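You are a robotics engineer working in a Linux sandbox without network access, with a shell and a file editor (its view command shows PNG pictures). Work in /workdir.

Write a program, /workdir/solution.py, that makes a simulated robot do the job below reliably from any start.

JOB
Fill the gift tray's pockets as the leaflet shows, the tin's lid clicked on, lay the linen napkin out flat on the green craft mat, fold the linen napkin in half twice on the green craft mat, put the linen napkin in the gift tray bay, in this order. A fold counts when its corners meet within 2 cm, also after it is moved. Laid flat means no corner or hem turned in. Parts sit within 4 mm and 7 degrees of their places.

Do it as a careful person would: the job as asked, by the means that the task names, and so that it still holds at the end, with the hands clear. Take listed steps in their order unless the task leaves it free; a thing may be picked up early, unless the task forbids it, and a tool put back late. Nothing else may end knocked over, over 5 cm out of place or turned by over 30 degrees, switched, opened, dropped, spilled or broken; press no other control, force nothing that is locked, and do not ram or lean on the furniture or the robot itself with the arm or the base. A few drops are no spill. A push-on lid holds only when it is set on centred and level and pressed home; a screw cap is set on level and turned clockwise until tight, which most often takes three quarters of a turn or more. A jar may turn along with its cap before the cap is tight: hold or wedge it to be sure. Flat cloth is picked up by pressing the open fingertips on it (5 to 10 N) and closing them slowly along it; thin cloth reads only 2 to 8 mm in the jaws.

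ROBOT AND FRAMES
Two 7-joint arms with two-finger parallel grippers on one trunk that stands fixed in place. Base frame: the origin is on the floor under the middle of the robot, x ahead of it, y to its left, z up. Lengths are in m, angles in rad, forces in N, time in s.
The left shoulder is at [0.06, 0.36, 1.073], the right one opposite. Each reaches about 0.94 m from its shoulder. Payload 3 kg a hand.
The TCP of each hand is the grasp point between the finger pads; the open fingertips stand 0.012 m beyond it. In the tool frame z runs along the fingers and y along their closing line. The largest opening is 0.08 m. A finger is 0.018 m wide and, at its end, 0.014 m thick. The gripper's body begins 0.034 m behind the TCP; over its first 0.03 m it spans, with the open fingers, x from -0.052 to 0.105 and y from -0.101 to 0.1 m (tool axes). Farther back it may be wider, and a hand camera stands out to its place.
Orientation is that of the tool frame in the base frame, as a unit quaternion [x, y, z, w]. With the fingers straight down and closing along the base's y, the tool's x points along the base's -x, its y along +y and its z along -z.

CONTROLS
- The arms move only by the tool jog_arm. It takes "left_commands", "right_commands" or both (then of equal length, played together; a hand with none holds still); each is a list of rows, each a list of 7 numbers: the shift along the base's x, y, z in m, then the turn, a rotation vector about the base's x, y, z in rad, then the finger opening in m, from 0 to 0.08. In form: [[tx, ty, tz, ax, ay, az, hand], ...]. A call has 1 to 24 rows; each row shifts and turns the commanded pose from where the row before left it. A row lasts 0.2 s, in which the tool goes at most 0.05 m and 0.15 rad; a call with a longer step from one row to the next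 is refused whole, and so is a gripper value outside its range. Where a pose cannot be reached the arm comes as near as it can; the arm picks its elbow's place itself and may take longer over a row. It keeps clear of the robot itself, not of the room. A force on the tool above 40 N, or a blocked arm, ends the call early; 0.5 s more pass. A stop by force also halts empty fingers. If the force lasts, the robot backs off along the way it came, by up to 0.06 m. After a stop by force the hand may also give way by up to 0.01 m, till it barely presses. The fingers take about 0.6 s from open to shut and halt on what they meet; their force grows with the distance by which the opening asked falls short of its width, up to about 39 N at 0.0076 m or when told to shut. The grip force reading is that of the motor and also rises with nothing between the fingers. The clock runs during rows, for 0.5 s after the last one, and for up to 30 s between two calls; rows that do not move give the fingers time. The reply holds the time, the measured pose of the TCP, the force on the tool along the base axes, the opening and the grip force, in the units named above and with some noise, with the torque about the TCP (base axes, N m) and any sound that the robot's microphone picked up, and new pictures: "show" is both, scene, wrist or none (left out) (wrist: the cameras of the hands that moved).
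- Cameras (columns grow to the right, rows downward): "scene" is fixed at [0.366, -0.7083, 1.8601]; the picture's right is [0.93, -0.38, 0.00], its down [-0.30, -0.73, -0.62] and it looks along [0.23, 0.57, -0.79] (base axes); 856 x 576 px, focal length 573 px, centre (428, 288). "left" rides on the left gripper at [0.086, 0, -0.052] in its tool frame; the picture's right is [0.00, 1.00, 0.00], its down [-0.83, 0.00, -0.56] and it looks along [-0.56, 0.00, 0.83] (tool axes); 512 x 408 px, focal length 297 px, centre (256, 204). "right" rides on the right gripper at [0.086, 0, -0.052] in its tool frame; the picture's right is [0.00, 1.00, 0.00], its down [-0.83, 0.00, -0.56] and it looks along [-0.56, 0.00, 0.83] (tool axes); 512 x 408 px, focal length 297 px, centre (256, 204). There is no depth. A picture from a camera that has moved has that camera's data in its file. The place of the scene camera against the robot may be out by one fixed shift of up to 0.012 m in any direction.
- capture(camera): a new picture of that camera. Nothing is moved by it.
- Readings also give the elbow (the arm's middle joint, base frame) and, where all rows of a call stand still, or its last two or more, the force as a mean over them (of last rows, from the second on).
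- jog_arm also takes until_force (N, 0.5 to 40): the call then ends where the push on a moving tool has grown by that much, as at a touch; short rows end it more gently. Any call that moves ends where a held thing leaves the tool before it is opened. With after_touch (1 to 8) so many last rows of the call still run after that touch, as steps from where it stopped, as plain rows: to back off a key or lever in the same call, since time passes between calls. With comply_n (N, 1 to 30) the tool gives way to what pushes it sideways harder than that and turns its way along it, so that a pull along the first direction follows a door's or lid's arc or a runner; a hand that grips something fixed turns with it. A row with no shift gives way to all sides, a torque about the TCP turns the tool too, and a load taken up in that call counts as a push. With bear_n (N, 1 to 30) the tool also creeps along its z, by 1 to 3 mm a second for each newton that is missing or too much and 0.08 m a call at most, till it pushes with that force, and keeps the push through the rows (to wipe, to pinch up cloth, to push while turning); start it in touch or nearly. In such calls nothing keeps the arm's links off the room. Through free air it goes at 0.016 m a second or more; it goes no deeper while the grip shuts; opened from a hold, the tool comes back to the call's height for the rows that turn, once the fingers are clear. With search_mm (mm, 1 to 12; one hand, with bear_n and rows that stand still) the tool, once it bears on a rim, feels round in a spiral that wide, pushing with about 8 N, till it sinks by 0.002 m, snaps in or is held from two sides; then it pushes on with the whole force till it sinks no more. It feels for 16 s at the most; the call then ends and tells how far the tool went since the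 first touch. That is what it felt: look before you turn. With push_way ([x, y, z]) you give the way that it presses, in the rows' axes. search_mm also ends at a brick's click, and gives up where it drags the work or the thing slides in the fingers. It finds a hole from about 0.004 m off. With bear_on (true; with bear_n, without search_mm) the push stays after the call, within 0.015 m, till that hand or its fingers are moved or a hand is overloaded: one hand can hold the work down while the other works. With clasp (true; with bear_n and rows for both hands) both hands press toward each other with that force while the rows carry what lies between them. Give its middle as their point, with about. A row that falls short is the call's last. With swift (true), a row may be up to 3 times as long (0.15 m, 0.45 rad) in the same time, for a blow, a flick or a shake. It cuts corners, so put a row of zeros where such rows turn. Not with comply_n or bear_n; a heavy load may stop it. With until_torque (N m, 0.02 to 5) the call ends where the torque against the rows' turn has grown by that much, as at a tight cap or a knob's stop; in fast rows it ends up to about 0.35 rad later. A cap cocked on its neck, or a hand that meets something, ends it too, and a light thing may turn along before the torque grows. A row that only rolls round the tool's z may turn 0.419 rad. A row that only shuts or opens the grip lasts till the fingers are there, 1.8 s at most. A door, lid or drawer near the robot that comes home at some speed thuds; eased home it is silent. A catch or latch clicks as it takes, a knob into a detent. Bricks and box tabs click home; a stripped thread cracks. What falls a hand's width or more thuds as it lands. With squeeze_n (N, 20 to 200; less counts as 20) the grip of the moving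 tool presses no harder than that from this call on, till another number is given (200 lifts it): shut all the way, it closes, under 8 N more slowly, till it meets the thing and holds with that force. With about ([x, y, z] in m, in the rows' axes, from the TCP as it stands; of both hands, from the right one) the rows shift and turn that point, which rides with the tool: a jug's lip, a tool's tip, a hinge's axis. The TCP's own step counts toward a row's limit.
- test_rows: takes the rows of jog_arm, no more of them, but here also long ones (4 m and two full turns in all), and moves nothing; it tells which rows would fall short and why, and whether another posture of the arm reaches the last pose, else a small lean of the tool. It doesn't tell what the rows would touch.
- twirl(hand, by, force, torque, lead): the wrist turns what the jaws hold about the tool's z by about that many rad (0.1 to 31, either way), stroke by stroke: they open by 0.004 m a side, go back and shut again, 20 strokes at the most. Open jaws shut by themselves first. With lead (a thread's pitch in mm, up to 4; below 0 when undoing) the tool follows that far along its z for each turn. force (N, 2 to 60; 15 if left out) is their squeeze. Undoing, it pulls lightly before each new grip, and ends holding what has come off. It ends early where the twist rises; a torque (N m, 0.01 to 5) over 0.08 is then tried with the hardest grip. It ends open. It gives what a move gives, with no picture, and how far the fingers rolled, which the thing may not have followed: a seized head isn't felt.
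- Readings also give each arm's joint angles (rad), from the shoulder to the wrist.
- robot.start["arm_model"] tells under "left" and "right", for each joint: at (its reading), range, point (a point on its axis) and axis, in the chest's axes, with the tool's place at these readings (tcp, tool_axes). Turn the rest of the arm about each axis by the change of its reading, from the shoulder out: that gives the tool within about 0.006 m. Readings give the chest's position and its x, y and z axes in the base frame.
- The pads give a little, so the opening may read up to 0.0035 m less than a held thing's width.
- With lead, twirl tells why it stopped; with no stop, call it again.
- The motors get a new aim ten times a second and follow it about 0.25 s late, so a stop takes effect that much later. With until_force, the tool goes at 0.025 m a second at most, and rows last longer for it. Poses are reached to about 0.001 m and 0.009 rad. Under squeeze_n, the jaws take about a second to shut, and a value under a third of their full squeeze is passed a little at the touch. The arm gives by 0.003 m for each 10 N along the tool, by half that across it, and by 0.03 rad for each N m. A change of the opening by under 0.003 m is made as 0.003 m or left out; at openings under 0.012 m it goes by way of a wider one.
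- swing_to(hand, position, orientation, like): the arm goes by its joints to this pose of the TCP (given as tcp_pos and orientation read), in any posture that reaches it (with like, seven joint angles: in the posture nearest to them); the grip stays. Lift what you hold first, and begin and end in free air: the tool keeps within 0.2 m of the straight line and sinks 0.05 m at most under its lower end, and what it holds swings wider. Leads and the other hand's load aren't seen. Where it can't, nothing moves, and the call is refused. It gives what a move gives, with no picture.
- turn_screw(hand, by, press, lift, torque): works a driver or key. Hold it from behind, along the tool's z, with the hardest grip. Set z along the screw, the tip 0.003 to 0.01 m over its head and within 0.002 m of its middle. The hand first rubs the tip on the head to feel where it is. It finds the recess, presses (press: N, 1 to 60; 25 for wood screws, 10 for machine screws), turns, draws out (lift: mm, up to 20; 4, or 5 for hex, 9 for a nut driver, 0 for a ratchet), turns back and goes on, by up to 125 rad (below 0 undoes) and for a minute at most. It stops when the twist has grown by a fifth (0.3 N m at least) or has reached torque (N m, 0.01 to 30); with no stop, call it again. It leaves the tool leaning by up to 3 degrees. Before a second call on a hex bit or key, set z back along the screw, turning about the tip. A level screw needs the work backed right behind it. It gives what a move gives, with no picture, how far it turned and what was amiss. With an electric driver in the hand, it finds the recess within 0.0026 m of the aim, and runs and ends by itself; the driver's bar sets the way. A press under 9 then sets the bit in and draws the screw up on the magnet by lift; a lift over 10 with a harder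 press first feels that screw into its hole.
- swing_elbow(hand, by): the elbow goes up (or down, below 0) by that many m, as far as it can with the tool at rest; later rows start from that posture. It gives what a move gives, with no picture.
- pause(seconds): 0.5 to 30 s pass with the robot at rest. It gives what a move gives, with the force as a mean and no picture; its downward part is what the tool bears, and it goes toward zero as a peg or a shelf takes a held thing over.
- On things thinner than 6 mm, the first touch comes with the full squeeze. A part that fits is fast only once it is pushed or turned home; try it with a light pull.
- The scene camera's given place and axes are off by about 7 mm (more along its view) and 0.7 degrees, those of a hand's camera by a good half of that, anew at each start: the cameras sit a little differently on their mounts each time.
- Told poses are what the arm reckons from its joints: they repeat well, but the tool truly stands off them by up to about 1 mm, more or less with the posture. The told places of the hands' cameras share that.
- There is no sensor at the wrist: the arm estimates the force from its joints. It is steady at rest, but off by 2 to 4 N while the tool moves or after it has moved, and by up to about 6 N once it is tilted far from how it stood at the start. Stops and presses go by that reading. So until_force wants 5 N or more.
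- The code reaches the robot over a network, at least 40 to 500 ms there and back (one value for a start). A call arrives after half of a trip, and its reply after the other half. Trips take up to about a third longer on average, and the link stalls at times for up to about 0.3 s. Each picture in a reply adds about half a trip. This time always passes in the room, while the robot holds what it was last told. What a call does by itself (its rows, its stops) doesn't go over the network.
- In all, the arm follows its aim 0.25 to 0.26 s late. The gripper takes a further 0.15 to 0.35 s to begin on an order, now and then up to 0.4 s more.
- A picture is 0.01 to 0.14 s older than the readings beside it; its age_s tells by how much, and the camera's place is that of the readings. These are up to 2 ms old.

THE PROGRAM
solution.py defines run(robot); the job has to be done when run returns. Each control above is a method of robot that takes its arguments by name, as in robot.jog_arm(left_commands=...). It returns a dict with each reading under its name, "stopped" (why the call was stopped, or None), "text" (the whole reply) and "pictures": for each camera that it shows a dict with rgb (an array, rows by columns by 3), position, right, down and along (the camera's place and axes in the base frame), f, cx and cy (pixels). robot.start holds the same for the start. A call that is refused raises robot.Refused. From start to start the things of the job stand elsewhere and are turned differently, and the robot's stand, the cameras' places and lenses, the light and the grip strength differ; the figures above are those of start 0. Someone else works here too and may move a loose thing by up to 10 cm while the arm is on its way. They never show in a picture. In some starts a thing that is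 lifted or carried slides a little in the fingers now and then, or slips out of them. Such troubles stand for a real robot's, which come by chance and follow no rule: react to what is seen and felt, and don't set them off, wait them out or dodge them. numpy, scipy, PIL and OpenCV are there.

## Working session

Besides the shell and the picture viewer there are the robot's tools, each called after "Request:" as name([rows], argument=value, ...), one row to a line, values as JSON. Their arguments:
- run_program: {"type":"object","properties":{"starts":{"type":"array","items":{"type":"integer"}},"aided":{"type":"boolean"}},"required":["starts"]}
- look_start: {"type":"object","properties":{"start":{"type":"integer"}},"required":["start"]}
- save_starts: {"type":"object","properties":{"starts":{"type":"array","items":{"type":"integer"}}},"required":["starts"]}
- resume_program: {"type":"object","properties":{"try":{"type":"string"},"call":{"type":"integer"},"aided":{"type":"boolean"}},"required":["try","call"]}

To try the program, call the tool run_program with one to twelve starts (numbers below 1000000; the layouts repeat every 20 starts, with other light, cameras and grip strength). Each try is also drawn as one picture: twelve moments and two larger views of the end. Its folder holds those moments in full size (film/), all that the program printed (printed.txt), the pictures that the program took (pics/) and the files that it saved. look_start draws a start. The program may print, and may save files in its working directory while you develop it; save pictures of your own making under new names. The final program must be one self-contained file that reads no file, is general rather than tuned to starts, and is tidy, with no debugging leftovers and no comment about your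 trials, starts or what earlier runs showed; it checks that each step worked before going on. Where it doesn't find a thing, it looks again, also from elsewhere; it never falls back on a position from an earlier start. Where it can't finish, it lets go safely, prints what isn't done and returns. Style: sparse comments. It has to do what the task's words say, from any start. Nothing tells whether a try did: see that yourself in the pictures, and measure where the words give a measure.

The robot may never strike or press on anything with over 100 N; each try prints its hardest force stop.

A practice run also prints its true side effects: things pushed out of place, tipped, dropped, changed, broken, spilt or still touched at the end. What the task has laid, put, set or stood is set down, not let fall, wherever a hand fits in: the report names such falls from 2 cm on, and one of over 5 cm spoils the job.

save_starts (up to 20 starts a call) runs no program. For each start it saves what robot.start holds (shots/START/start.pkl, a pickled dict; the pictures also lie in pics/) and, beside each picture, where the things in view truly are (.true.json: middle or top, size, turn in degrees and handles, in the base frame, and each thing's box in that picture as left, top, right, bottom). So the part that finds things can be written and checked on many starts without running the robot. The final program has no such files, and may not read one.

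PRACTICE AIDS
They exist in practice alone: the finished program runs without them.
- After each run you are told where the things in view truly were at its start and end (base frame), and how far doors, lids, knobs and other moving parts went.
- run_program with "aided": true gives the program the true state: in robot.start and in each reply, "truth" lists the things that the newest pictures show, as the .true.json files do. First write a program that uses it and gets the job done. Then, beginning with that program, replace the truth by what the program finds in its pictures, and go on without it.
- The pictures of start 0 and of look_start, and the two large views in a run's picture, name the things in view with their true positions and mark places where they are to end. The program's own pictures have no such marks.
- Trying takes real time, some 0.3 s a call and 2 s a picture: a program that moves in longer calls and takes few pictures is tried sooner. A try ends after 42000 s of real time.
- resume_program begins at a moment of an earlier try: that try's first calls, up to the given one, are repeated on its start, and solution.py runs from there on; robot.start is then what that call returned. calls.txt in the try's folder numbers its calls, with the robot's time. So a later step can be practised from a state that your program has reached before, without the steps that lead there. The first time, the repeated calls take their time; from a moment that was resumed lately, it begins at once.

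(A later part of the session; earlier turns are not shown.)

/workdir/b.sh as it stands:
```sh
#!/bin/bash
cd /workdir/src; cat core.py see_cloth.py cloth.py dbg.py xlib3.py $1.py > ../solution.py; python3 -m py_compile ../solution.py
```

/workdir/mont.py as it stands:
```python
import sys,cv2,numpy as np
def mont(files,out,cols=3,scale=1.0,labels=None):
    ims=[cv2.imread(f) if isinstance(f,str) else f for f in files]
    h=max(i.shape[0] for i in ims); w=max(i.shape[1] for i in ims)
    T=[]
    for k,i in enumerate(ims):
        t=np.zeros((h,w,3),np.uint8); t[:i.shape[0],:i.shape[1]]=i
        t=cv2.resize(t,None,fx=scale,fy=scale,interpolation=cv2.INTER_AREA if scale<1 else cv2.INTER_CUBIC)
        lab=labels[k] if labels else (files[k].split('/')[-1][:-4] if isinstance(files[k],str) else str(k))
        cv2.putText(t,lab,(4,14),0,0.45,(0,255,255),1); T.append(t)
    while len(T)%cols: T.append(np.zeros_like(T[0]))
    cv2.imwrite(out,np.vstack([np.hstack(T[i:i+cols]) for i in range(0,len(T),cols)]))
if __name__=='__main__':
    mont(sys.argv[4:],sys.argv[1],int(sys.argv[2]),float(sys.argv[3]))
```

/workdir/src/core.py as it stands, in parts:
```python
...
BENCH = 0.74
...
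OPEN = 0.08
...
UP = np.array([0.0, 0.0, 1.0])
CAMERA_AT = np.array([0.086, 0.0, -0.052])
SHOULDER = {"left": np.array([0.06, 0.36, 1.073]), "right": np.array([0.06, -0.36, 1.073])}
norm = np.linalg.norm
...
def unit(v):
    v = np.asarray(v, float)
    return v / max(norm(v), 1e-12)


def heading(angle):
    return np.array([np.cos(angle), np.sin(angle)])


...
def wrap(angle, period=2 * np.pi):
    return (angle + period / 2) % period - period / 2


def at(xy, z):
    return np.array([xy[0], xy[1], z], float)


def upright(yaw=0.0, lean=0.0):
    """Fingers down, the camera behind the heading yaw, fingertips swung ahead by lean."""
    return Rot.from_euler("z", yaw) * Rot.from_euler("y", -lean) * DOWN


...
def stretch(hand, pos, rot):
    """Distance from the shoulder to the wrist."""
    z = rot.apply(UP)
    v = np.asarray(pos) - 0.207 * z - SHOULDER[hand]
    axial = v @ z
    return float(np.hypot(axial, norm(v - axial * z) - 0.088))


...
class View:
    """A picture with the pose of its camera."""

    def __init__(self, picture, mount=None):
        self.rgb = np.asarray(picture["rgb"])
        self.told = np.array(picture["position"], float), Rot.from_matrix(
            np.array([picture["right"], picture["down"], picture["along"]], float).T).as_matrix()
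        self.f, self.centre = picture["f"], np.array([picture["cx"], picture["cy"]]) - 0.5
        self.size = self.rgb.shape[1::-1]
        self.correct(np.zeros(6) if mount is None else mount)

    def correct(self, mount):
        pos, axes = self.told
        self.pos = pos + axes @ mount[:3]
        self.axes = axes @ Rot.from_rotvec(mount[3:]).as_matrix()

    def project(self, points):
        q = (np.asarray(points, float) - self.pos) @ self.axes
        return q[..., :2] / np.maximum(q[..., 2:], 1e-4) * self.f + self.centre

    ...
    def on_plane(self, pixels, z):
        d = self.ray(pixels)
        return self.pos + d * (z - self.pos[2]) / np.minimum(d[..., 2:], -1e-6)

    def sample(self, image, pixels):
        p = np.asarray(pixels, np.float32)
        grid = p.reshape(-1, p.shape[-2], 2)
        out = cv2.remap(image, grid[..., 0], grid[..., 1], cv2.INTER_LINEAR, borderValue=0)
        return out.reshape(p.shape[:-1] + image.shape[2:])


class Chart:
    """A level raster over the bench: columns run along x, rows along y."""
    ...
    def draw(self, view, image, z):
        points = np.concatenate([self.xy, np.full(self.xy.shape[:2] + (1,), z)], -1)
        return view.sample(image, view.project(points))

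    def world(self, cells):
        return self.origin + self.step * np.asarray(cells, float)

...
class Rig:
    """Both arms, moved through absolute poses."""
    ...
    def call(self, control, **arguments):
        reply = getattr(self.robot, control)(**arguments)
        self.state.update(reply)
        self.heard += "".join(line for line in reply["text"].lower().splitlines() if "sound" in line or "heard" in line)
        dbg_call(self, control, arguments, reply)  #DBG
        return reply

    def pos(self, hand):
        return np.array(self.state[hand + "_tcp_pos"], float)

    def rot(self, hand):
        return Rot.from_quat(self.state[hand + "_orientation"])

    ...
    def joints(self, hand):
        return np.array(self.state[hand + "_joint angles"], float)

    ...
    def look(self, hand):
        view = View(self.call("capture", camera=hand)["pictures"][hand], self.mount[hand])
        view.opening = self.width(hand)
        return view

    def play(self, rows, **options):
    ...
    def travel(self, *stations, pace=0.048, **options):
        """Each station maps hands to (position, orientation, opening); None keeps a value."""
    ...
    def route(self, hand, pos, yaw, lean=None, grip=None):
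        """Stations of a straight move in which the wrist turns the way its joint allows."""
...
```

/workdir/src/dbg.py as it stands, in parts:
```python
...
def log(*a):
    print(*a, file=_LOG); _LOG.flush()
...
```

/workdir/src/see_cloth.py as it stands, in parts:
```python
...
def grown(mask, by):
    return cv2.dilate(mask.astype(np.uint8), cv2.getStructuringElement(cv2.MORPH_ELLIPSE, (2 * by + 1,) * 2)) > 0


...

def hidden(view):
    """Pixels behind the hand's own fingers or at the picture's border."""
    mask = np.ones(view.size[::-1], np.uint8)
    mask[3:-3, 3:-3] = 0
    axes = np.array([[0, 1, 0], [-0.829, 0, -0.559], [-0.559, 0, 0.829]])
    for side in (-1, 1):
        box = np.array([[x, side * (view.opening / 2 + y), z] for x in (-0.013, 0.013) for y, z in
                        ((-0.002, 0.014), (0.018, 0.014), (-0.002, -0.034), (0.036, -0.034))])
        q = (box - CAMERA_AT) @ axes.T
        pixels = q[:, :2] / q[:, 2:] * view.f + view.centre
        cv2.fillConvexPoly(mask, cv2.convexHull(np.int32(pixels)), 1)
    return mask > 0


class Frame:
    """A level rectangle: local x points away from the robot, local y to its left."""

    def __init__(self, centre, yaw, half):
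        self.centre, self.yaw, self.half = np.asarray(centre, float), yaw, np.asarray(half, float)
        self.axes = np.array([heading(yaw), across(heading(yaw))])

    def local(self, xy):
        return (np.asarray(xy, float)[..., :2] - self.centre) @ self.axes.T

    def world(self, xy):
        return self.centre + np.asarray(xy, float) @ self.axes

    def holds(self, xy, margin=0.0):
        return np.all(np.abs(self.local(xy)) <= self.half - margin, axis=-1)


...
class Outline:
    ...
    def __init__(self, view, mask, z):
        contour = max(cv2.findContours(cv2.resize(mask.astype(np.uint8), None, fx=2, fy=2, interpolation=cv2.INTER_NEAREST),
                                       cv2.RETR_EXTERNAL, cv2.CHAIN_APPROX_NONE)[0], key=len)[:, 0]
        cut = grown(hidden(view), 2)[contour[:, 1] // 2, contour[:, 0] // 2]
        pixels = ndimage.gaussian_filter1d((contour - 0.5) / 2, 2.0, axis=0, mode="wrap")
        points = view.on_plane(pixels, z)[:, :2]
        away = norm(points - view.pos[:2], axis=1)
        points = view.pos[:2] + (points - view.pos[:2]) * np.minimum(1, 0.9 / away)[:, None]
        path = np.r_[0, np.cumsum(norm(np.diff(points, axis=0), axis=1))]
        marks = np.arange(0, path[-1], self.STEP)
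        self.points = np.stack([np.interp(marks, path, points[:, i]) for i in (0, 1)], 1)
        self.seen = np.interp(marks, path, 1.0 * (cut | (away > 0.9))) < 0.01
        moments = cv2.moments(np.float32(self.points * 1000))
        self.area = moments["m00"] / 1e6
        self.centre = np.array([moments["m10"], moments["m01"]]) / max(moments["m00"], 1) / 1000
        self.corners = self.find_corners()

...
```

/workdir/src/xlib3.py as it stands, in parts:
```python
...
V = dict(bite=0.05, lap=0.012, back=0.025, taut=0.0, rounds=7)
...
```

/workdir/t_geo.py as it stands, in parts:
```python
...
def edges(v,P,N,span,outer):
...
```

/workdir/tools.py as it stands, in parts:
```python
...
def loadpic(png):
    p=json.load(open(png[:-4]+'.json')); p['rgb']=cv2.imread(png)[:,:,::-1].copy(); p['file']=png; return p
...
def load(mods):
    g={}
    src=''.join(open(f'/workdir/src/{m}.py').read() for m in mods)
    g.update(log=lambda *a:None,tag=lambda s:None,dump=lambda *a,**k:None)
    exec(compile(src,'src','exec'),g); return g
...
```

```bash
cd /workdir; cat > src/x19.py <<'E'
@guarded
def run(robot):
    rig = Rig(robot); S = SHOULDER['right'][:2]
    rig.travel(*rig.route('right', [0.45, -0.35, 0.92], 0.0, 0.0))
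    for r, b, yaw, lean in ((0.274, 15, 0, 0), (0.274, 15, 90, 0), (0.23, -10, 0, 0), (0.23, -10, 80, 0), (0.23, -10, 0, -20), (0.23,-10,-70,0)):
        xy = S + r * heading(np.radians(b)); out = []
        for z in (0.88, 0.82, 0.76):
            st = rig.travel(*rig.route('right', at(xy, z), np.radians(yaw), np.radians(lean)))
            out.append((st, int(1e4 * norm(rig.pos('right') - at(xy, z))) / 10, round(float(np.degrees((rig.rot('right') * upright(np.radians(yaw), np.radians(lean)).inv()).magnitude())), 1), round(stretch('right', at(xy, z), upright(np.radians(yaw), np.radians(lean))), 3)))
        print(r, yaw, lean, out, rig.joints('right').round(2))
        rig.travel(*rig.route('right', [0.45, -0.35, 0.92], 0.0, 0.0))
    print(robot.test_rows(right_commands=[[-0.17, 0, -0.15, 0, 0, 0, 0.08]]))
E
./b.sh x19
```

```text
(no output)
```

Request:
run_program(starts=[8], aided=true)

```text
start 8: the program ran to its end; ended at 43 s after 26 calls; force stops 0; side effects: none; picture: runs/029_start8/film.png
truly, at the start (base frame, m): votive cup middle [0.778, -0.318, 0.757], turned 174.0 degrees; candle tin middle [0.584, -0.365, 0.76], turned -40.0 degrees; sealed scent vial middle [0.519, -0.469, 0.771], turned 91.0 degrees; matchbox middle [0.461, -0.464, 0.758], turned -105.0 degrees; votive candle middle [0.711, -0.451, 0.765], turned -81.0 degrees; tin lid middle [0.48, -0.34, 0.746], turned 174.0 degrees; linen napkin middle [0.776, -0.065, 0.762], its own corners [[0.731, -0.162, 0.745], [0.84, -0.106, 0.741], [0.839, -0.085, 0.75], [0.679, 0.0, 0.756]], 22% lying open; green craft mat top [0.685, 0.35, 0.742], turned -90.0 degrees; gift tray bay top [0.565, -0.093, 0.745], turned -90.0 degrees; wooden gift tray middle [0.565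, -0.13, 0.754], turned -90.0 degrees; gift set leaflet middle [0.925, -0.302, 0.883], turned -90.0 degrees; blue flower glass middle [0.665, -0.625, 0.77], turned -90.0 degrees; blue flower glass middle [0.755, -0.625, 0.77], turned -90.0 degrees
truly, at the end (base frame, m): votive cup middle [0.778, -0.318, 0.757], turned 174.0 degrees; candle tin middle [0.584, -0.365, 0.76], turned -40.0 degrees; sealed scent vial middle [0.519, -0.469, 0.771], turned 91.0 degrees; matchbox middle [0.461, -0.464, 0.758], turned -105.0 degrees; votive candle middle [0.711, -0.451, 0.765], turned -81.0 degrees; tin lid middle [0.48, -0.34, 0.746], turned 174.0 degrees; linen napkin middle [0.776, -0.065, 0.762], its own corners [[0.731, -0.162, 0.745], [0.84, -0.106, 0.741], [0.839, -0.085, 0.75], [0.679, 0.0, 0.756]], 22% lying open; green craft mat top [0.685, 0.35, 0.742], turned -90.0 degrees; wooden gift tray middle [0.565, -0.13, 0.754], turned -90.0 degrees; blue flower glass middle [0.665, -0.625, 0.77], turned -90.0 degrees; blue flower glass middle [0.635, -0.71, 0.77], turned -90.0 degrees; blue flower glass middle [0.755, -0.625, 0.77], turned -90.0 degrees

0.23 80 0 [('fell short', 33.3, 15.1, 0.143), ('fell short', 72.8, 14.1, 0.149), ('fell short', 119.5, 13.3, 0.177)] [-1.11 -1.72  1.56  3.03  1.58  1.72 -2.17]
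0.23 0 -20 [(None, 0.9, 0.1, 0.219), (None, 0.4, 0.5, 0.219), (None, 0.7, 0.4, 0.235)] [-1.41 -1.37  1.94  2.83  1.54  1.44 -1.04]
0.23 -70 0 [('fell short', 30.4, 12.1, 0.143), ('fell short', 73.5, 12.3, 0.149), ('fell short', 120.0, 10.9, 0.177)] [-1.11 -1.72  1.56  3.03  1.57  1.74  0.03]
{'stopped': None, 'text': 'every row is in reach', 'every row is in reach': '', 'truth': [{'name': 'votive cup', 'centre': [0.778, -0.318, 0.757], 'size': [0.053, 0.053, 0.034], 'yaw': 174.0, 'tilt': 0, 'foot_top_z': [0.74, 0.774]}, {'name': 'candle tin', 'centre': [0.584, -0.365, 0.76], 'size': [0.052, 0.052, 0.04], 'yaw': -40.0, 'tilt': 0, 'foot_top_z': [0.74, 0.78]}, {'name': 'sealed scent vial', 'centre': [0.519, -0.469, 0.771], 'size': [0.027, 0.027, 0.062], 'yaw': 91.0, 'tilt': 0, 'foot_top_z': [0.74, 0.802]}, {'name': 'matchbox', 'centre': [0.461, -0.464, 0.758], 'size': [0.053, 0.015, 0.036], 'yaw': -105.0, 'tilt': 0, 'foot_top_z': [0.74, 0.776]}, {'name': 'votive candle', 'centre': [0.711, -0.451, 0.765], 'size': [0.044, 0.044, 0.05], 'yaw': -81.0, 'tilt': 0, 'foot_top_z': [0.74, 0.79]}, {'name': 'tin lid', 'centre': [0.48, -0.34, 0.746], 'size': [0.057, 0.057, 0.012], 'yaw': 174.0, 'tilt': 0, 'foot_top_z': [0.74, 0.752]}, {'name': 'linen napkin', 'centre': [0.776, -0.065, 0.762], 'corners': [[0.84, -0.106, 0.741], [0.779, 0.043, 0.751], [0.679, 0.0, 0.756], [0.731, -0.162, 0.745]], 'top_z': 0.808, 'own_corners': [[0.731, -0.162, 0.745], [0.84, -0.106, 0.741], [0.839, -0.085, 0.75], [0.679, 0.0, 0.756]], 'lies_open': 0.22}, {'name': 'green craft mat', 'top': [0.685, 0.35, 0.742], 'size': [0.58, 0.53], 'yaw': -90.0}, {'name': 'gift tray bay', 'top': [0.565, -0.093, 0.745], 'size': [0.216, 0.212], 'yaw': -90.0}, {'name': 'wooden gift tray', 'centre': [0.565, -0.13, 0.754], 'size':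 [0.304, 0.226, 0.028], 'yaw': -90.0, 'tilt': 0, 'foot_top_z': [0.74, 0.768]}, {'name': 'blue flower glass', 'centre': [0.665, -0.625, 0.77], 'size': [0.052, 0.049, 0.06], 'yaw': -90.0, 'tilt': 0, 'foot_top_z': [0.74, 0.8]}, {'name': 'blue flower glass', 'centre': [0.635, -0.71, 0.77], 'size': [0.052, 0.049, 0.06], 'yaw': -90.0, 'tilt': 0, 'foot_top_z': [0.74, 0.8]}, {'name': 'blue flower glass', 'centre': [0.755, -0.625, 0.77], 'size': [0.052, 0.049, 0.06], 'yaw': -90.0, 'tilt': 0, 'foot_top_z': [0.74, 0.8]}], 'pictures': {}}
```

```bash
cd /workdir; head -5 runs/029_start8/printed.txt; sed -E 's/F\[[^]]*\]//' runs/029_start8/log.txt | cut -c1-330 | sed -n 1,20p
```

```text
0.274 0 0 [(None, 0.8, 0.3, 0.187), (None, 0.3, 0.1, 0.192), (None, 0.7, 0.2, 0.214)] [-1.45 -0.56  2.17  2.85  1.68  0.46 -0.9 ]
0.274 90 0 [(None, 0.2, 0.4, 0.187), (None, 0.7, 0.2, 0.192), (None, 1.0, 0.2, 0.214)] [-1.48 -0.55  2.18  2.85  1.68  0.44 -2.48]
0.23 0 0 [('fell short', 31.4, 0.1, 0.143), ('fell short', 72.6, 0.1, 0.149), ('fell short', 119.6, 0.7, 0.177)] [-1.12 -1.72  1.56  3.03  1.57  1.73 -1.01]
0.23 80 0 [('fell short', 33.3, 15.1, 0.143), ('fell short', 72.8, 14.1, 0.149), ('fell short', 119.5, 13.3, 0.177)] [-1.11 -1.72  1.56  3.03  1.58  1.72 -2.17]
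0.23 0 -20 [(None, 0.9, 0.1, 0.219), (None, 0.4, 0.5, 0.219), (None, 0.7, 0.4, 0.235)] [-1.41 -1.37  1.94  2.83  1.54  1.44 -1.04]
1 t1.6 w4 jog  R [0.4493, -0.3504, 0.9198]  g0.08 0.0N q[0.03, -0.2, -0.01, 2.75, -0.0, 0.59, 0.02]
2 t4.9 w11 jog  R [0.3246, -0.2891, 0.8808]  g0.08 0.0N q[-0.57, -0.76, 1.17, 3.03, 1.07, 0.81, -0.43]
3 t6.0 w13 jog  R [0.325, -0.2891, 0.8201]  g0.08 0.1N q[-0.92, -0.42, 1.57, 2.99, 1.23, 0.44, -0.56]
4 t7.3 w17 jog  R [0.3251, -0.2896, 0.7604]  g0.08 0.2N q[-1.45, -0.56, 2.17, 2.85, 1.68, 0.46, -0.9]
5 t9.2 w22 jog  R [0.4501, -0.3506, 0.9201]  g0.08 0.0N q[-1.19, -0.61, 1.31, 2.68, 0.84, 0.84, -0.58]
6 t12.3 w29 jog  R [0.3246, -0.2893, 0.8799]  g0.08 0.0N q[-0.56, -0.75, 1.17, 3.04, 1.07, 0.8, -2.0]
7 t13.4 w33 jog  R [0.3245, -0.2888, 0.8207]  g0.08 0.2N q[-0.91, -0.4, 1.54, 2.99, 1.21, 0.43, -2.12]
8 t14.6 w36 jog  R [0.3244, -0.29, 0.7604]  g0.08 0.1N q[-1.48, -0.55, 2.18, 2.85, 1.68, 0.44, -2.48]
9 t17.8 w43 jog  R [0.45, -0.3511, 0.9215]  g0.08 0.0N q[-1.25, -0.77, 1.37, 2.67, 0.98, 0.96, -0.67]
10 t20.3 w50 jog  R [0.3159, -0.3922, 0.8881]  g0.08 0.1N q[-1.11, -1.67, 1.49, 3.03, 1.5, 1.68, -1.0] right hand out of reach, approached as far as the arm can: row 4 (row 4: joint 4 at its end (1 is at the shoulder); short by 0.032 m and 0.0 rad)
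FELL SHORT right [ 0.2865 -0.3999  0.88  ]
11 t21.3 w52 jog  R [0.3159, -0.3922, 0.886]  g0.08 0.0N q[-1.11, -1.72, 1.51, 3.03, 1.53, 1.73, -1.0] right hand out of reach, approached as far as the arm can: row 1 (row 1: joint 2, 4 at its end (1 is at the shoulder); short by 0.035 m and 0.0 rad)
FELL SHORT right [ 0.2865 -0.3999  0.82  ]
12 t22.2 w55 jog  R [0.3158, -0.3931, 0.8758]  g0.08 0.0N q[-1.12, -1.72, 1.56, 3.03, 1.57, 1.73, -1.01] right hand out of reach, approached as far as the arm can: row 1 (row 1: joint 2, 4 at its end (1 is at the shoulder); short by 0.033 m and 0.0 rad)
FELL SHORT right [ 0.2865 -0.3999  0.76  ]
13 t23.7 w58 jog  R [0.4498, -0.3503, 0.9206]  g0.08 0.0N q[-1.39, -1.43, 1.42, 2.62, 1.37, 1.51, -0.87]
14 t26.3 w66 jog  R [0.3175, -0.3909, 0.8882]  g0.08 0.1N q[-1.1, -1.68, 1.5, 3.03, 1.51, 1.68, -2.13] right hand out of reach, approached as far as the arm can: row 9 (row 9: joint 2, 4 at its end (1 is at the shoulder); short by 0.016 m and 0.122 rad)
FELL SHORT right [ 0.2865 -0.3999  0.88  ]
15 t27.2 w68 jog  R [0.3172, -0.391, 0.8855]  g0.08 0.0N q[-1.11, -1.72, 1.52, 3.03, 1.54, 1.72, -2.15] right hand out of reach, approached as far as the arm can: row 1 (row 1: joint 2, 4 at its end (1 is at the shoulder); short by 0.036 m and 0.122 rad)
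FELL SHORT right [ 0.2865 -0.3999  0.82  ]
```

```bash
cd /workdir; cat > src/see_tray.py <<'E'


# ---------------------------------------------------------------- seeing the tray and its parts

RIM = 0.768
FLOOR = 0.745
TRAY = np.array([0.113, 0.152])
BAY = np.array([0.0, 0.037])
ROW = -0.1113
DARK, TEAL, PURPLE, RED = np.array([(-1, -1, -1), (-3, 1.5, 1.5), (0, -3, 3), (3, -3, 0)]) / 3
LEVEL = np.array([0.02, 0.02, 0, 0, 0, 0.2])
LOOSE = np.array([0.004, 0.004, 0.004, 0.03, 0.03, 0.05])


def ring(radius, z, xy=(0, 0)):
    return np.array([at(xy + radius * heading(a), z) for a in np.arange(48) * np.pi / 24])


def oblong(half, z, xy=(0, 0)):
    return np.array([at(xy + np.multiply(half, s), z) for s in ((1, 1), (-1, 1), (-1, -1), (1, -1))])


def attitude(pose):
    """A pose is the place of a thing's foot, its tilt about x and y, and its yaw."""
    return Rot.from_rotvec([pose[3], pose[4], 0]) * Rot.from_rotvec([0, 0, pose[5]])


def pose_of(foot, rot):
    axis = rot.apply(UP)
    tilt = unit(np.cross(UP, axis)) * np.arccos(np.clip(axis[2], -1, 1))
    return np.r_[foot, tilt[:2], (Rot.from_rotvec(-tilt) * rot).as_rotvec()[2]]


def placed(pose, points):
    return attitude(pose).apply(points) + pose[:3]


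class Contour:
    """One level ring, or the silhouette of several. Its inside has more of the colour than its outside."""

    def __init__(self, colour, *rings, bevel=0.0, count=48):
        self.colour, self.points = np.float32(colour), np.vstack(rings)
        self.solid, self.bevel, self.count = len(rings) > 1, bevel, count

    def trace(self, view, pose):
        loop = self.points
        if self.solid:
            loop = loop[cv2.convexHull(np.float32(view.project(placed(pose, loop))), returnPoints=False).ravel()]
        loop = np.vstack([loop, loop[:1]])
        path = np.r_[0, np.cumsum(norm(np.diff(loop, axis=0), axis=1))]
        marks = (np.arange(self.count) + 0.5) / self.count * path[-1]
        return [np.stack([np.interp(marks + d, path, c) for c in loop.T], 1) for d in (0, 1e-4)]

    def seek(self, view, pose, span):
        """Points of the contour, its normals there, the edges found along these, and how many points are in view."""
        points, ahead = self.trace(view, pose)
        pixels = view.project(placed(pose, points))
        along = view.project(placed(pose, ahead)) - pixels
        along /= np.maximum(norm(along, axis=1, keepdims=True), 1e-9)
        normal = along[:, ::-1] * [1, -1]
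        outer = view.project(placed(pose, points + 0.01 * (points - self.points.mean(0)))) - pixels
        normal *= np.sign(np.sum(normal * outer, 1, keepdims=True))
        sunk = points + self.bevel * (np.cross(UP, ahead - points) / 1e-4 - 1.25 * UP)
        twin = np.minimum(np.sum((view.project(placed(pose, sunk)) - pixels) * normal, 1, keepdims=True), 0)
        offsets = np.arange(-span, span + 0.1, 0.25)

        def shade(shift):
            places = pixels[:, None] + (offsets + shift)[..., None] * normal[:, None]
            return sum(view.sample(view.light, places + k * along[:, None]) for k in (-1.5, 0, 1.5)) @ self.colour / 3

        step = sum(np.sqrt(np.maximum(shade(shift - 0.7) - shade(shift + 0.7), 0)) for shift in (0, twin)) / 2
        best = np.argmax(step * (1 - 0.15 * (offsets / span) ** 2), axis=1)
        in_view = view.sample(view.clear, pixels[None])[0] > 0.99
        found = in_view & (step[np.arange(self.count), best] > 0.24) & (np.abs(offsets[best]) < span)
        return points[found], normal[found], (pixels + offsets[best, None] * normal)[found], in_view.sum()


def fit(contours, views, pose, slack, spans=(8, 5, 3, 2), mount=None):
    """Moves the pose, and the camera's mount if one is given, till the contours lie on edges. Also tells the share that does."""
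    slack = np.r_[slack, np.repeat([0.003, 0.005], 3) * (mount is not None)]
    first, free = np.r_[pose, np.zeros(6)], np.flatnonzero(slack)
    x = np.r_[pose, np.zeros(6) if mount is None else mount]

    def misses(x):
        if mount is not None:
            for view in views:
                view.correct(x[6:])
        return np.concatenate([np.sum((v.project(placed(x, p)) - edges) * n, 1) for v, p, n, edges, _ in marks if len(p)])

    for span in spans:
        marks = [(view, *contour.seek(view, x, span)) for view in views for contour in contours]
        if sum(len(m[1]) for m in marks) < 10:
            return x, 0.0
        for width in (span / 2, span / 4, 0.5):
            miss = misses(x)
            slopes = np.stack([(misses(x + 1e-3 * slack * (np.arange(12) == i)) - miss) / 1e-3 for i in free], 1)
            weighted = slopes.T / (width ** 2 + miss ** 2)
            x[free] -= slack[free] * np.linalg.solve(weighted @ slopes + np.eye(len(free)), weighted @ miss + (x - first)[free] / slack[free])
    expected = max(sum(m[4] for m in marks), 0.45 * sum(c.count for c in contours))
    return x, float(np.sum(np.abs(misses(x)) < 1.0) / expected)


def tints(light):
    return np.stack([light[..., 0] - light[..., 1], light[..., 1] - light[..., 2], light.mean(-1)], -1)


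class Part:
    """Size and looks of a part; heights count from its foot, tints from the bench's wood."""

    def __init__(self, name, half, height, contours, patch, tint, spread, pocket, clear, squeeze=200):
        self.name, self.half, self.height, self.contours = name, np.broadcast_to(half, 2), height, contours
        self.patch, self.tint, self.spread = patch, np.array(tint), np.array(spread)
        self.pocket, self.clear, self.squeeze = np.array([pocket, ROW]), clear, squeeze
        self.round = np.ndim(half) == 0

    def outline(self, z):
        return ring(self.half[0], z)[::3] if self.round else np.vstack([oblong(self.half * [k, 1], z) for k in (1, 0.35)])

    def likeness(self, view, wood):
        return np.float32(np.exp(-np.sum(((tints(view.light) - wood - self.tint) / self.spread) ** 2, -1))) * view.clear

    def candidates(self, view, wood, zone):
        """The places in the zone where the picture shows most of this part's patch of colour."""
        inner, outer, z = self.patch
        chart = Chart(zone.centre, np.abs(zone.axes).T @ zone.half + 0.05, 0.002)
        radii = chart.step * np.hypot(*np.mgrid[-22:23, -22:23])
        patch, round_it = (inner <= radii) & (radii <= outer), np.abs(radii - max(outer, self.half[0]) - 0.008) < 0.004
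        score = cv2.filter2D(chart.draw(view, self.likeness(view, wood), BENCH + z), -1, patch / patch.sum() - round_it / round_it.sum())
        peaks = (score == ndimage.maximum_filter(score, 13)) & (score > 0.1) & zone.holds(chart.xy)
        return sorted(zip(score[peaks], map(tuple, chart.xy[peaks])), reverse=True)[:4]

    def locate(self, views, wood, zone, taken=()):
        """The pose of the part upright on the bench, or None."""
        best, found = 0.0, None
        for view in views:
            for score, xy in self.candidates(view, wood, zone):
                for yaw in [0.0] if self.round else np.arange(6) * np.pi / 6:
                    pose, share = fit(self.contours, [view], [*xy, BENCH, 0, 0, yaw], LEVEL)
                    if share > 0.6 and all(norm(pose[:2] - other[:2]) > 0.02 for other in taken):
                        if len(views) > 1:
                            pose, share = fit(self.contours, views, pose[:6], LEVEL, (3, 2))
                        if share > 0.6 and share + 0.3 * score > best:
                            best, found = share + 0.3 * score, pose[:6]
        return found


TIN = Part("tin", 0.026, 0.04, [Contour(TEAL, ring(0.025, 0.04))],
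           (0, 0.022, 0.039), (-0.68, -0.32, -0.25), (0.25, 0.15, 0.7), 0.012, 0.0255)
CUP = Part("cup", 0.0265, 0.034, [Contour((0, 0, 1), ring(0.0265, 0.034)), Contour(DARK, ring(0.0222, 0.034))],
           (0.022, 0.026, 0.034), (-0.12, -0.2, 0.3), (0.14, 0.14, 0.35), 0.0798, 0.0245)
LID = Part("lid", 0.0285, 0.012, [Contour(TEAL, ring(0.0283, 0), ring(0.0283, 0.0115))],
           (0, 0.027, 0.01), (-0.95, -0.3, -0.27), (0.25, 0.15, 0.7), 0.012, 0.002)
CANDLE = Part("candle", 0.022, 0.05, [Contour(PURPLE, ring(0.019, 0), ring(0.022, 0.045))],
              (0, 0.02, 0.04), (0.12, -0.77, 0), (0.25, 0.3, 0.9), 0.0798, 0.032)
MATCHBOX = Part("matchbox", (0.0265, 0.0075), 0.036, [Contour(RED, oblong((0.0265, 0.0075), 0), oblong((0.0265, 0.0075), 0.036))],
                (0, 0.02, 0.022), (1.05, -0.1, -0.7), (0.45, 0.3, 0.9), -0.0906, 0.0245, 20)
VIAL = Part("vial", 0.0135, 0.062, [Contour((-1, 0, 0), ring(0.009, 0.047), ring(0.009, 0.062), count=36),
                                    Contour((0, -0.5, -0.5), ring(0.0135, 0.034), ring(0.0135, 0.039), count=24)],
            (0, 0.008, 0.06), (-0.14, -0.27, -1.0), (0.17, 0.17, 0.45), -0.0477, 0.025)
PARTS = TIN, CUP, LID, CANDLE, MATCHBOX, VIAL
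POCKETS = [Contour(DARK, oblong((0.1063, 0.1086), 0, BAY), count=96),
           Contour(DARK, oblong((0.0104, 0.0292), 0, MATCHBOX.pocket), bevel=0.002, count=32),
           Contour(DARK, ring(0.0163, 0, VIAL.pocket), bevel=0.002, count=24),
           Contour(DARK, ring(0.0287, 0, TIN.pocket), bevel=0.002, count=36),
           Contour(DARK, ring(0.0292, 0, CUP.pocket), bevel=0.002, count=36)]


def locate_tray(view):
    """The pose of the tray's rim, or None."""
    chart = Chart(view.on_plane(view.centre, RIM), 0.5, 0.004)
    seen = chart.draw(view, view.clear, RIM)
    brown = chart.draw(view, np.clip(tints(view.light)[..., 0], 0.15, 0.42) - 0.28, RIM) * seen
    patch, guesses = Chart((0, 0), 0.22, chart.step), []
    for yaw in np.radians(np.arange(-90, 90, 5)):
        box = Frame((0, 0), yaw, TRAY)
        inside, round_it = box.holds(patch.xy), box.holds(patch.xy, -0.02) & ~box.holds(patch.xy)
        score = cv2.filter2D(brown, -1, inside / inside.sum() - round_it / round_it.sum(), borderType=cv2.BORDER_CONSTANT)
        guesses.append((score.max(), *chart.xy.reshape(-1, 2)[score.argmax()], yaw))
    fits = [fit(POCKETS, [view], [x, y, RIM, 0, 0, yaw + turn], LEVEL, (10, 7, 5, 3, 2))
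            for _, x, y, yaw in sorted(guesses)[-3:] for turn in (0, np.pi)]
    pose, share = max(fits, key=lambda f: f[1])
    return pose[:6] if share > 0.6 else None
E
python3 - <<'E'
s=open('/workdir/src/core.py').read()
s=s.replace('''    def __init__(self, picture, mount=None):
        self.rgb = np.asarray(picture["rgb"])
''','''    def __init__(self, picture, mount=None, opening=OPEN):
        self.rgb = np.asarray(picture["rgb"])
        self.light = np.log(cv2.GaussianBlur(self.rgb.astype(np.float32), (0, 0), 0.7) + 4)
''').replace('''        self.correct(np.zeros(6) if mount is None else mount)

''','''        self.opening, self.clear = opening, self.unhidden(opening)
        self.correct(np.zeros(6) if mount is None else mount)

    def unhidden(self, opening):
        """One where neither the hand's own fingers nor the picture's border are near."""
        mask = np.zeros(self.size[::-1], np.uint8)
        mask[3:-3, 3:-3] = 1
        axes = np.array([[0, 1, 0], [-0.829, 0, -0.559], [-0.559, 0, 0.829]])
        for side in (-1, 1):
            box = np.array([[x, side * (opening / 2 + y), z] for x in (-0.013, 0.013) for y, z in
                            ((-0.002, 0.014), (0.018, 0.014), (-0.002, -0.034), (0.036, -0.034))])
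            q = (box - CAMERA_AT) @ axes.T
            cv2.fillConvexPoly(mask, cv2.convexHull(np.int32(q[:, :2] / q[:, 2:] * self.f + self.centre)), 0)
        return np.float32(mask)

''',1).replace('''        view = View(self.call("capture", camera=hand)["pictures"][hand], self.mount[hand])
        view.opening = self.width(hand)
        return view
''','''        return View(self.call("capture", camera=hand)["pictures"][hand], self.mount[hand], self.width(hand))
''')
open('/workdir/src/core.py','w').write(s)
s=open('/workdir/src/see_cloth.py').read()
a=s.index('def hidden'); b=s.index('class Frame')
s=s[:a]+s[b:]
s=s.replace('grown(hidden(view), 2)','grown(view.clear < 1, 2)')
open('/workdir/src/see_cloth.py','w').write(s)
E
cat > t_see.py <<'E'
from tools import *
import time
g=load(['core','see_cloth','see_tray']); globals().update({k:v for k,v in g.items() if k[0]!='_' and k not in('log','tag')})
NAMES=dict(tin='candle tin',cup='votive cup',lid='tin lid',candle='votive candle',matchbox='matchbox',vial='sealed scent vial')
def truth(k):
    T={}
    for c in('scene','left','right'):
        for t in json.load(open(f'shots/{k}/pics/000_{c}.true.json'))['things']: T[t['name']]=t
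    return T
if __name__=='__main__':
  ims=[]
  for k in(0,3,8,13,15):
    T=truth(k); fs=sorted(f for f in glob.glob(f'runs/004_start{k}/pics/*_right.png') if '000_' not in f); V=[View(loadpic(f)) for f in fs]
    t=time.time(); pose=locate_tray(V[0]); true=np.array(T['gift tray bay']['top'][:2])-BAY
    x,share=fit(POCKETS,V[:4],pose,LEVEL,(10,7,5,3,2,2),np.zeros(6))
    for v in V: v.correct(x[6:])
    print(k,((pose[:2]-true)*1000).round(1),((x[:2]-true)*1000).round(1),np.degrees(x[5]).round(2),round(share,2),(x[6:9]*1000).round(1),np.degrees(x[9:]).round(2),round(time.time()-t,1))
    tray=Frame(x[:2],x[5],TRAY); zone=Frame(tray.world([0.04,-0.22]),x[5],(0.22,0.2))
    ch=Chart(tray.world([0.03,-0.26]),0.1,0.004); wood=np.median(tints(ch.draw(V[0],V[0].light,BENCH)).reshape(-1,3),0)
    for p,v in zip((CUP,TIN,LID,CANDLE,MATCHBOX,VIAL),V[4:]):
        t=time.time(); c=np.array(T[NAMES[p.name]]['centre'][:2]); q=p.locate(V[:1],wood,zone)
        x,share=fit(p.contours,[v],np.r_[c,BENCH,0,0,np.radians(T[NAMES[p.name]]['yaw'])] if q is None else q,LEVEL)
        x2,s2=fit(p.contours,[v],x[:6],LOOSE*3)
        print('  ',p.name,[round(float(s),2) for s,_ in p.candidates(V[0],wood,zone)],None if q is None else (((q[:2]-c)*1000).round(1),round(fit(p.contours,V[:1],q,LEVEL)[1],2)),((x[:2]-c)*1000).round(1),round(share,2),'z',round((x2[2]-BENCH)*1000,1),np.degrees(x2[3:5]).round(1),round(s2,2),'' if p.round else round(np.degrees(wrap(x[5]-np.radians(T['matchbox']['yaw']),np.pi)),1))
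        im=cv2.resize(cv2.convertScaleAbs(v.rgb[:,:,::-1],alpha=1.4),None,fx=2,fy=2,interpolation=cv2.INTER_CUBIC)
        for ct in p.contours:
            for a in v.project(placed(x,ct.trace(v,x)[0])): cv2.circle(im,tuple(np.int32((a+.5)*2)),1,(0,255,0),-1)
        u=v.project(at(c,BENCH+p.height/2))*2
        if k in(0,8): ims.append(cv2.getRectSubPix(im,(260,300),(float(u[0]),float(u[1]))))
  mont(ims,'v/a.png',6)
E
python3 t_see.py
```

```text
0 [-3.3  0.8] [ 0.6 -0. ] -0.27 0.99 [0.4 2.5 8.9] [-0.13 -0.01  0.3 ] 0.5
   cup [0.52, 0.23, 0.18, 0.17] (array([0.2, 1.4]), 1.0) [0.2 1.1] 0.92 z -0.2 [-0.  -0.2] 0.93 
   tin [0.9, 0.5] (array([-0.1,  1.3]), 0.98) [-1.2  1.3] 0.65 z -9.8 [ 0.1 -0.2] 1.0 
   lid [0.71, 0.21] (array([-0.5,  1. ]), 1.0) [0.1 0.6] 0.94 z 0.0 [ 0.7 -0.2] 0.94 
   candle [0.87] (array([0.7, 0.2]), 1.0) [-0.1  1. ] 0.96 z 1.4 [0.1 0.1] 1.0 
   matchbox [0.26] (array([0.3, 0.5]), 1.0) [1.  0.9] 0.98 z -1.8 [ 0.1 -0.3] 1.0 -0.9
   vial [0.48, 0.44, 0.38, 0.37] (array([-0.8,  0.4]), 0.95) [-0.7  0.6] 0.9 z -5.1 [-0.   2.4] 0.9 
3 [-4.6  3.7] [ 0.  -1.1] 0.03 0.99 [-2.3  0.9 -0.7] [-0.29 -0.27  0.2 ] 0.5
   cup [0.33, 0.15, 0.15, 0.15] (array([ 0.1, -0.7]), 0.95) [-0.4 -1. ] 0.95 z 1.6 [0.1 0.9] 0.89 
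   tin [0.87, 0.61] (array([-0.3, -0.5]), 1.0) [-0.2  0.3] 0.65 z -12.4 [-0.1 -0.5] 1.0 
   lid [0.62, 0.14] (array([ 1. , -0.6]), 1.0) [ 0.3 -0.9] 0.98 z -0.9 [ 0.8 -0.4] 1.0 
   candle [0.93] (array([1.7, 0. ]), 1.0) [ 0.9 -0.4] 0.98 z 1.7 [ 0.  -0.4] 1.0 
   matchbox [] None [ 0.8 -1. ] 0.98 z -2.5 [ 0.1 -0.3] 1.0 -0.5
   vial [0.53, 0.44, 0.43, 0.4] None [ 0.1 -0.7] 0.92 z -6.8 [0.1 1.3] 0.88 
8 [-3.8  4.1] [-1.3 -0.4] 0.44 0.99 [-2.1  3.2  5.1] [-0.02 -0.26 -0.21] 0.5
   cup [0.64, 0.23, 0.22, 0.19] (array([-0.1,  2. ]), 1.0) [-0.5  1. ] 0.96 z 0.2 [-0.1  0.2] 0.94 
   tin [0.91, 0.57] (array([1.2, 0.4]), 1.0) [-2.1  0.6] 0.5 z -10.2 [-0.  0.] 1.0 
   lid [0.68, 0.17] (array([ 0.9, -0.3]), 1.0) [-0.3  0.8] 0.94 z 0.7 [0.2 8.3] 0.98 
   candle [] None [-0.4  0.8] 0.96 z 1.8 [-0.4 -0.3] 1.0 
   matchbox [0.11] (array([ 1.7, -1.3]), 0.98) [0.2 0.7] 0.98 z -2.0 [0.  0.4] 1.0 -0.2
   vial [0.59, 0.49, 0.39, 0.37] (array([ 1.8, -0.2]), 0.85) [-0.2  0.8] 0.87 z -6.4 [-0.4  3.2] 0.85 
13 [3.2 2.8] [ 0.8 -0.5] -0.15 0.97 [-2.3 -2.1  2.9] [ 0.28 -0.05  0.29] 0.5
   cup [0.8, 0.24] (array([-0.3,  0.2]), 1.0) [ 0.1 -0.3] 0.93 z 0.4 [ 0.1 -0. ] 0.93 
   tin [0.81, 0.65] (array([ 1.5, -0.1]), 0.96) [-0.  -1.4] 0.62 z -10.6 [-0.2  0. ] 1.0 
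   lid [0.62] (array([-0.3,  0.8]), 1.0) [0.4 0.4] 0.96 z -0.5 [0.9 0.6] 0.96 
   candle [0.9] (array([0.7, 2.5]), 1.0) [0.  0.5] 0.81 z 3.0 [-0.1  0.3] 1.0 
   matchbox [0.18] (array([-0.3,  0.1]), 1.0) [ 1.  -0.1] 0.96 z -2.3 [ 0.3 -0.2] 1.0 -1.4
   vial [0.68, 0.56, 0.55, 0.42] (array([0.7, 1. ]), 0.87) [ 0.2 -0.1] 0.92 z -6.1 [0.  2.1] 0.92 
15 [-2.8 -0.4] [ 0.9 -0.8] -0.3 0.99 [ 1.4  0.1 -4.1] [-0.36 -0.18  0.06] 0.5
   cup [0.66, 0.22, 0.19, 0.12] (array([-0.3,  0.9]), 1.0) [ 0.  -0.2] 0.94 z 1.9 [0.2 0.6] 0.92 
   tin [0.79, 0.46] (array([1.5, 3. ]), 0.98) [-0.7  1.4] 0.71 z -12.4 [0.1 0.1] 1.0 
   lid [0.73] (array([-0.4, -0.4]), 1.0) [ 0.4 -0.3] 0.96 z -1.5 [ 0.3 -0.4] 1.0 
   candle [0.9] (array([ 1. , -0.8]), 1.0) [ 1. -0.] 0.75 z 3.2 [ 0.  -0.8] 1.0 
   matchbox [] None [ 0.7 -0.6] 0.88 z -3.4 [ 0.4 -0.1] 1.0 1.8
   vial [0.48, 0.43, 0.42, 0.4] None [-0.5  0. ] 0.9 z -7.0 [0.2 1.5] 0.92 
```

View /workdir/v/a.png

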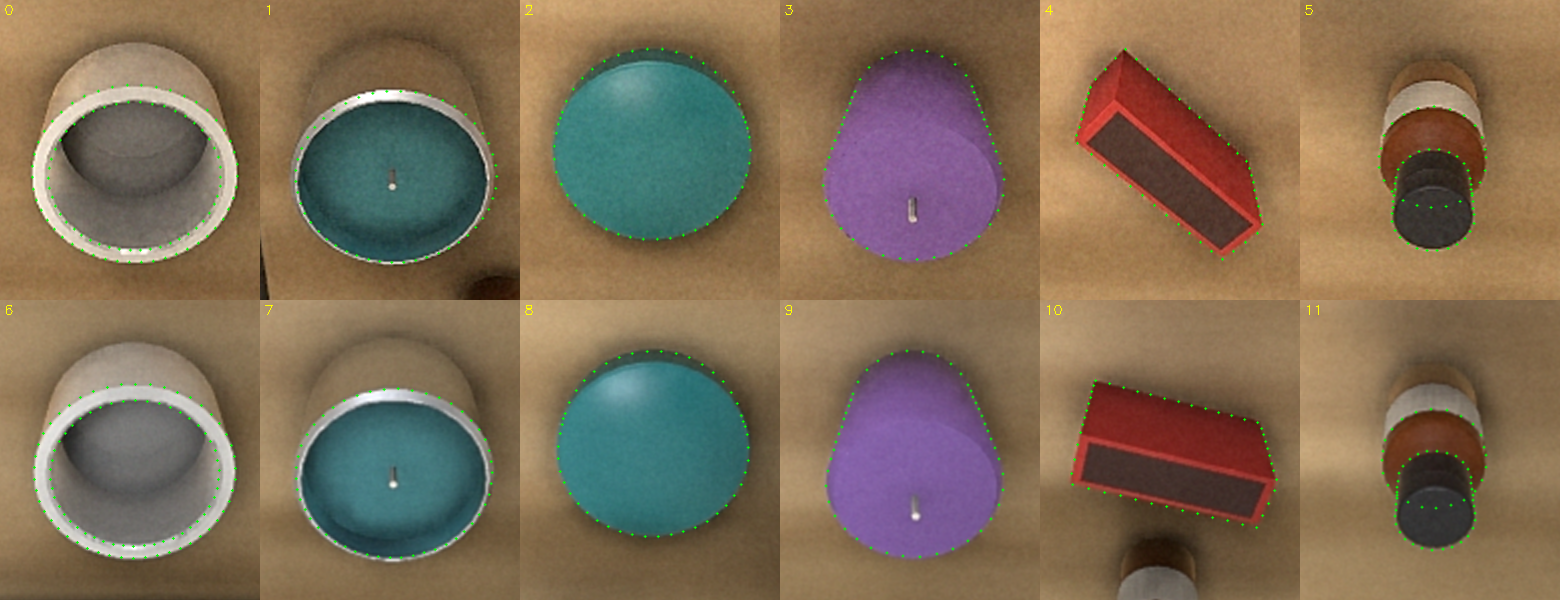

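```bash
cd /workdir; cat > t_dim.py <<'E'
from t_see import *
from scipy.optimize import least_squares
import sys
D=[]
for k in(0,3,8,13,15):
    T=truth(k); fs=sorted(f for f in glob.glob(f'runs/004_start{k}/pics/*_right.png') if '000_' not in f); V=[View(loadpic(f)) for f in fs]
    x,share=fit(POCKETS,V[:4],locate_tray(V[0]),LEVEL,(10,7,5,3,2,2),np.zeros(6))
    for v in V: v.correct(x[6:])
    D.append((T,V))
mont([d[1][0].rgb[:,:,::-1] for d in D],'v/a.png',3)
M=dict(tin=(lambda g:[Contour(TEAL,ring(g[0],g[1]))],[.0235,.04]),
cup=(lambda g:[Contour((0,0,1),ring(g[0],g[1])),Contour(DARK,ring(g[2],g[3]))],[.0265,.034,.0222,.034]),
lid=(lambda g:[Contour(TEAL,ring(g[0],0),ring(g[1],g[2]))],[.0283,.0283,.0115]),
candle=(lambda g:[Contour(PURPLE,ring(g[0],0),ring(g[1],g[2]))],[.019,.022,.045]),
matchbox=(lambda g:[Contour(RED,oblong(g[:2],0),oblong(g[:2],g[2]))],[.0265,.0075,.036]),
vial=(lambda g:[Contour((-1,0,0),ring(g[0],g[1]),ring(g[2],g[3]),count=36),Contour((0,-.5,-.5),ring(g[4],g[5]),ring(g[6],g[7]),count=24)],[.0085,.047,.0085,.062,.013,.034,.013,.039]))
for name,(mk,g0) in M.items():
    g_=np.array(g0)
    for it in range(4):
        A=[];B=[];S=[]
        for T,V in D:
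            t=T[NAMES[name]]; x=np.r_[t['centre'][:2],BENCH,0,0,np.radians(t['yaw'])]
            for v in V[1:]:
                if v.sample(v.clear,v.project(placed(x,ring(0.02,0.03)))[None]).mean()<1: continue
                y,s=fit(mk(g_),[v],x,LEVEL,(5,3,2))
                if s<0.5: continue
                S.append(s)
                for ci,c in enumerate(mk(g_)):
                    p,n,e,_=c.seek(v,y,2.5)
                    if len(p)==0: continue
                    def sup(cc): return (v.project(placed(y,cc.points))@n.T).max(0)
                    base=sup(c); J=np.stack([(sup(mk(g_+1e-4*(np.arange(len(g_))==i))[ci])-base)/1e-4 for i in range(len(g_))],1)
                    A.append(J);B.append(np.sum((e-v.project(placed(y,p)))*n,1))
        A=np.vstack(A);B=np.concatenate(B); g_=g_+least_squares(lambda d:np.r_[A@d-B,(g_+d-g0)/0.001]/0.4,np.zeros(len(g_)),loss='cauchy',x_scale=1e-3).x
    print(name,(g_*1000).round(1),len(S),np.mean(S).round(2),np.median(np.abs(B)).round(2))
E
python3 t_dim.py
```

```text
tin [23. 40.] 14 1.0 0.25
cup [26.6 34.5 22.1 33.4] 12 0.97 0.25
lid [27.8 28.5 10.3] 9 0.96 0.25
candle [19.3 22.1 45.7] 13 0.95 0.25
matchbox [26.2  7.3 35.4] 13 0.99 0.25
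vial [ 8.3 47.   8.5 61.4 13.  34.2 12.8 40. ] 19 0.93 0.25
```

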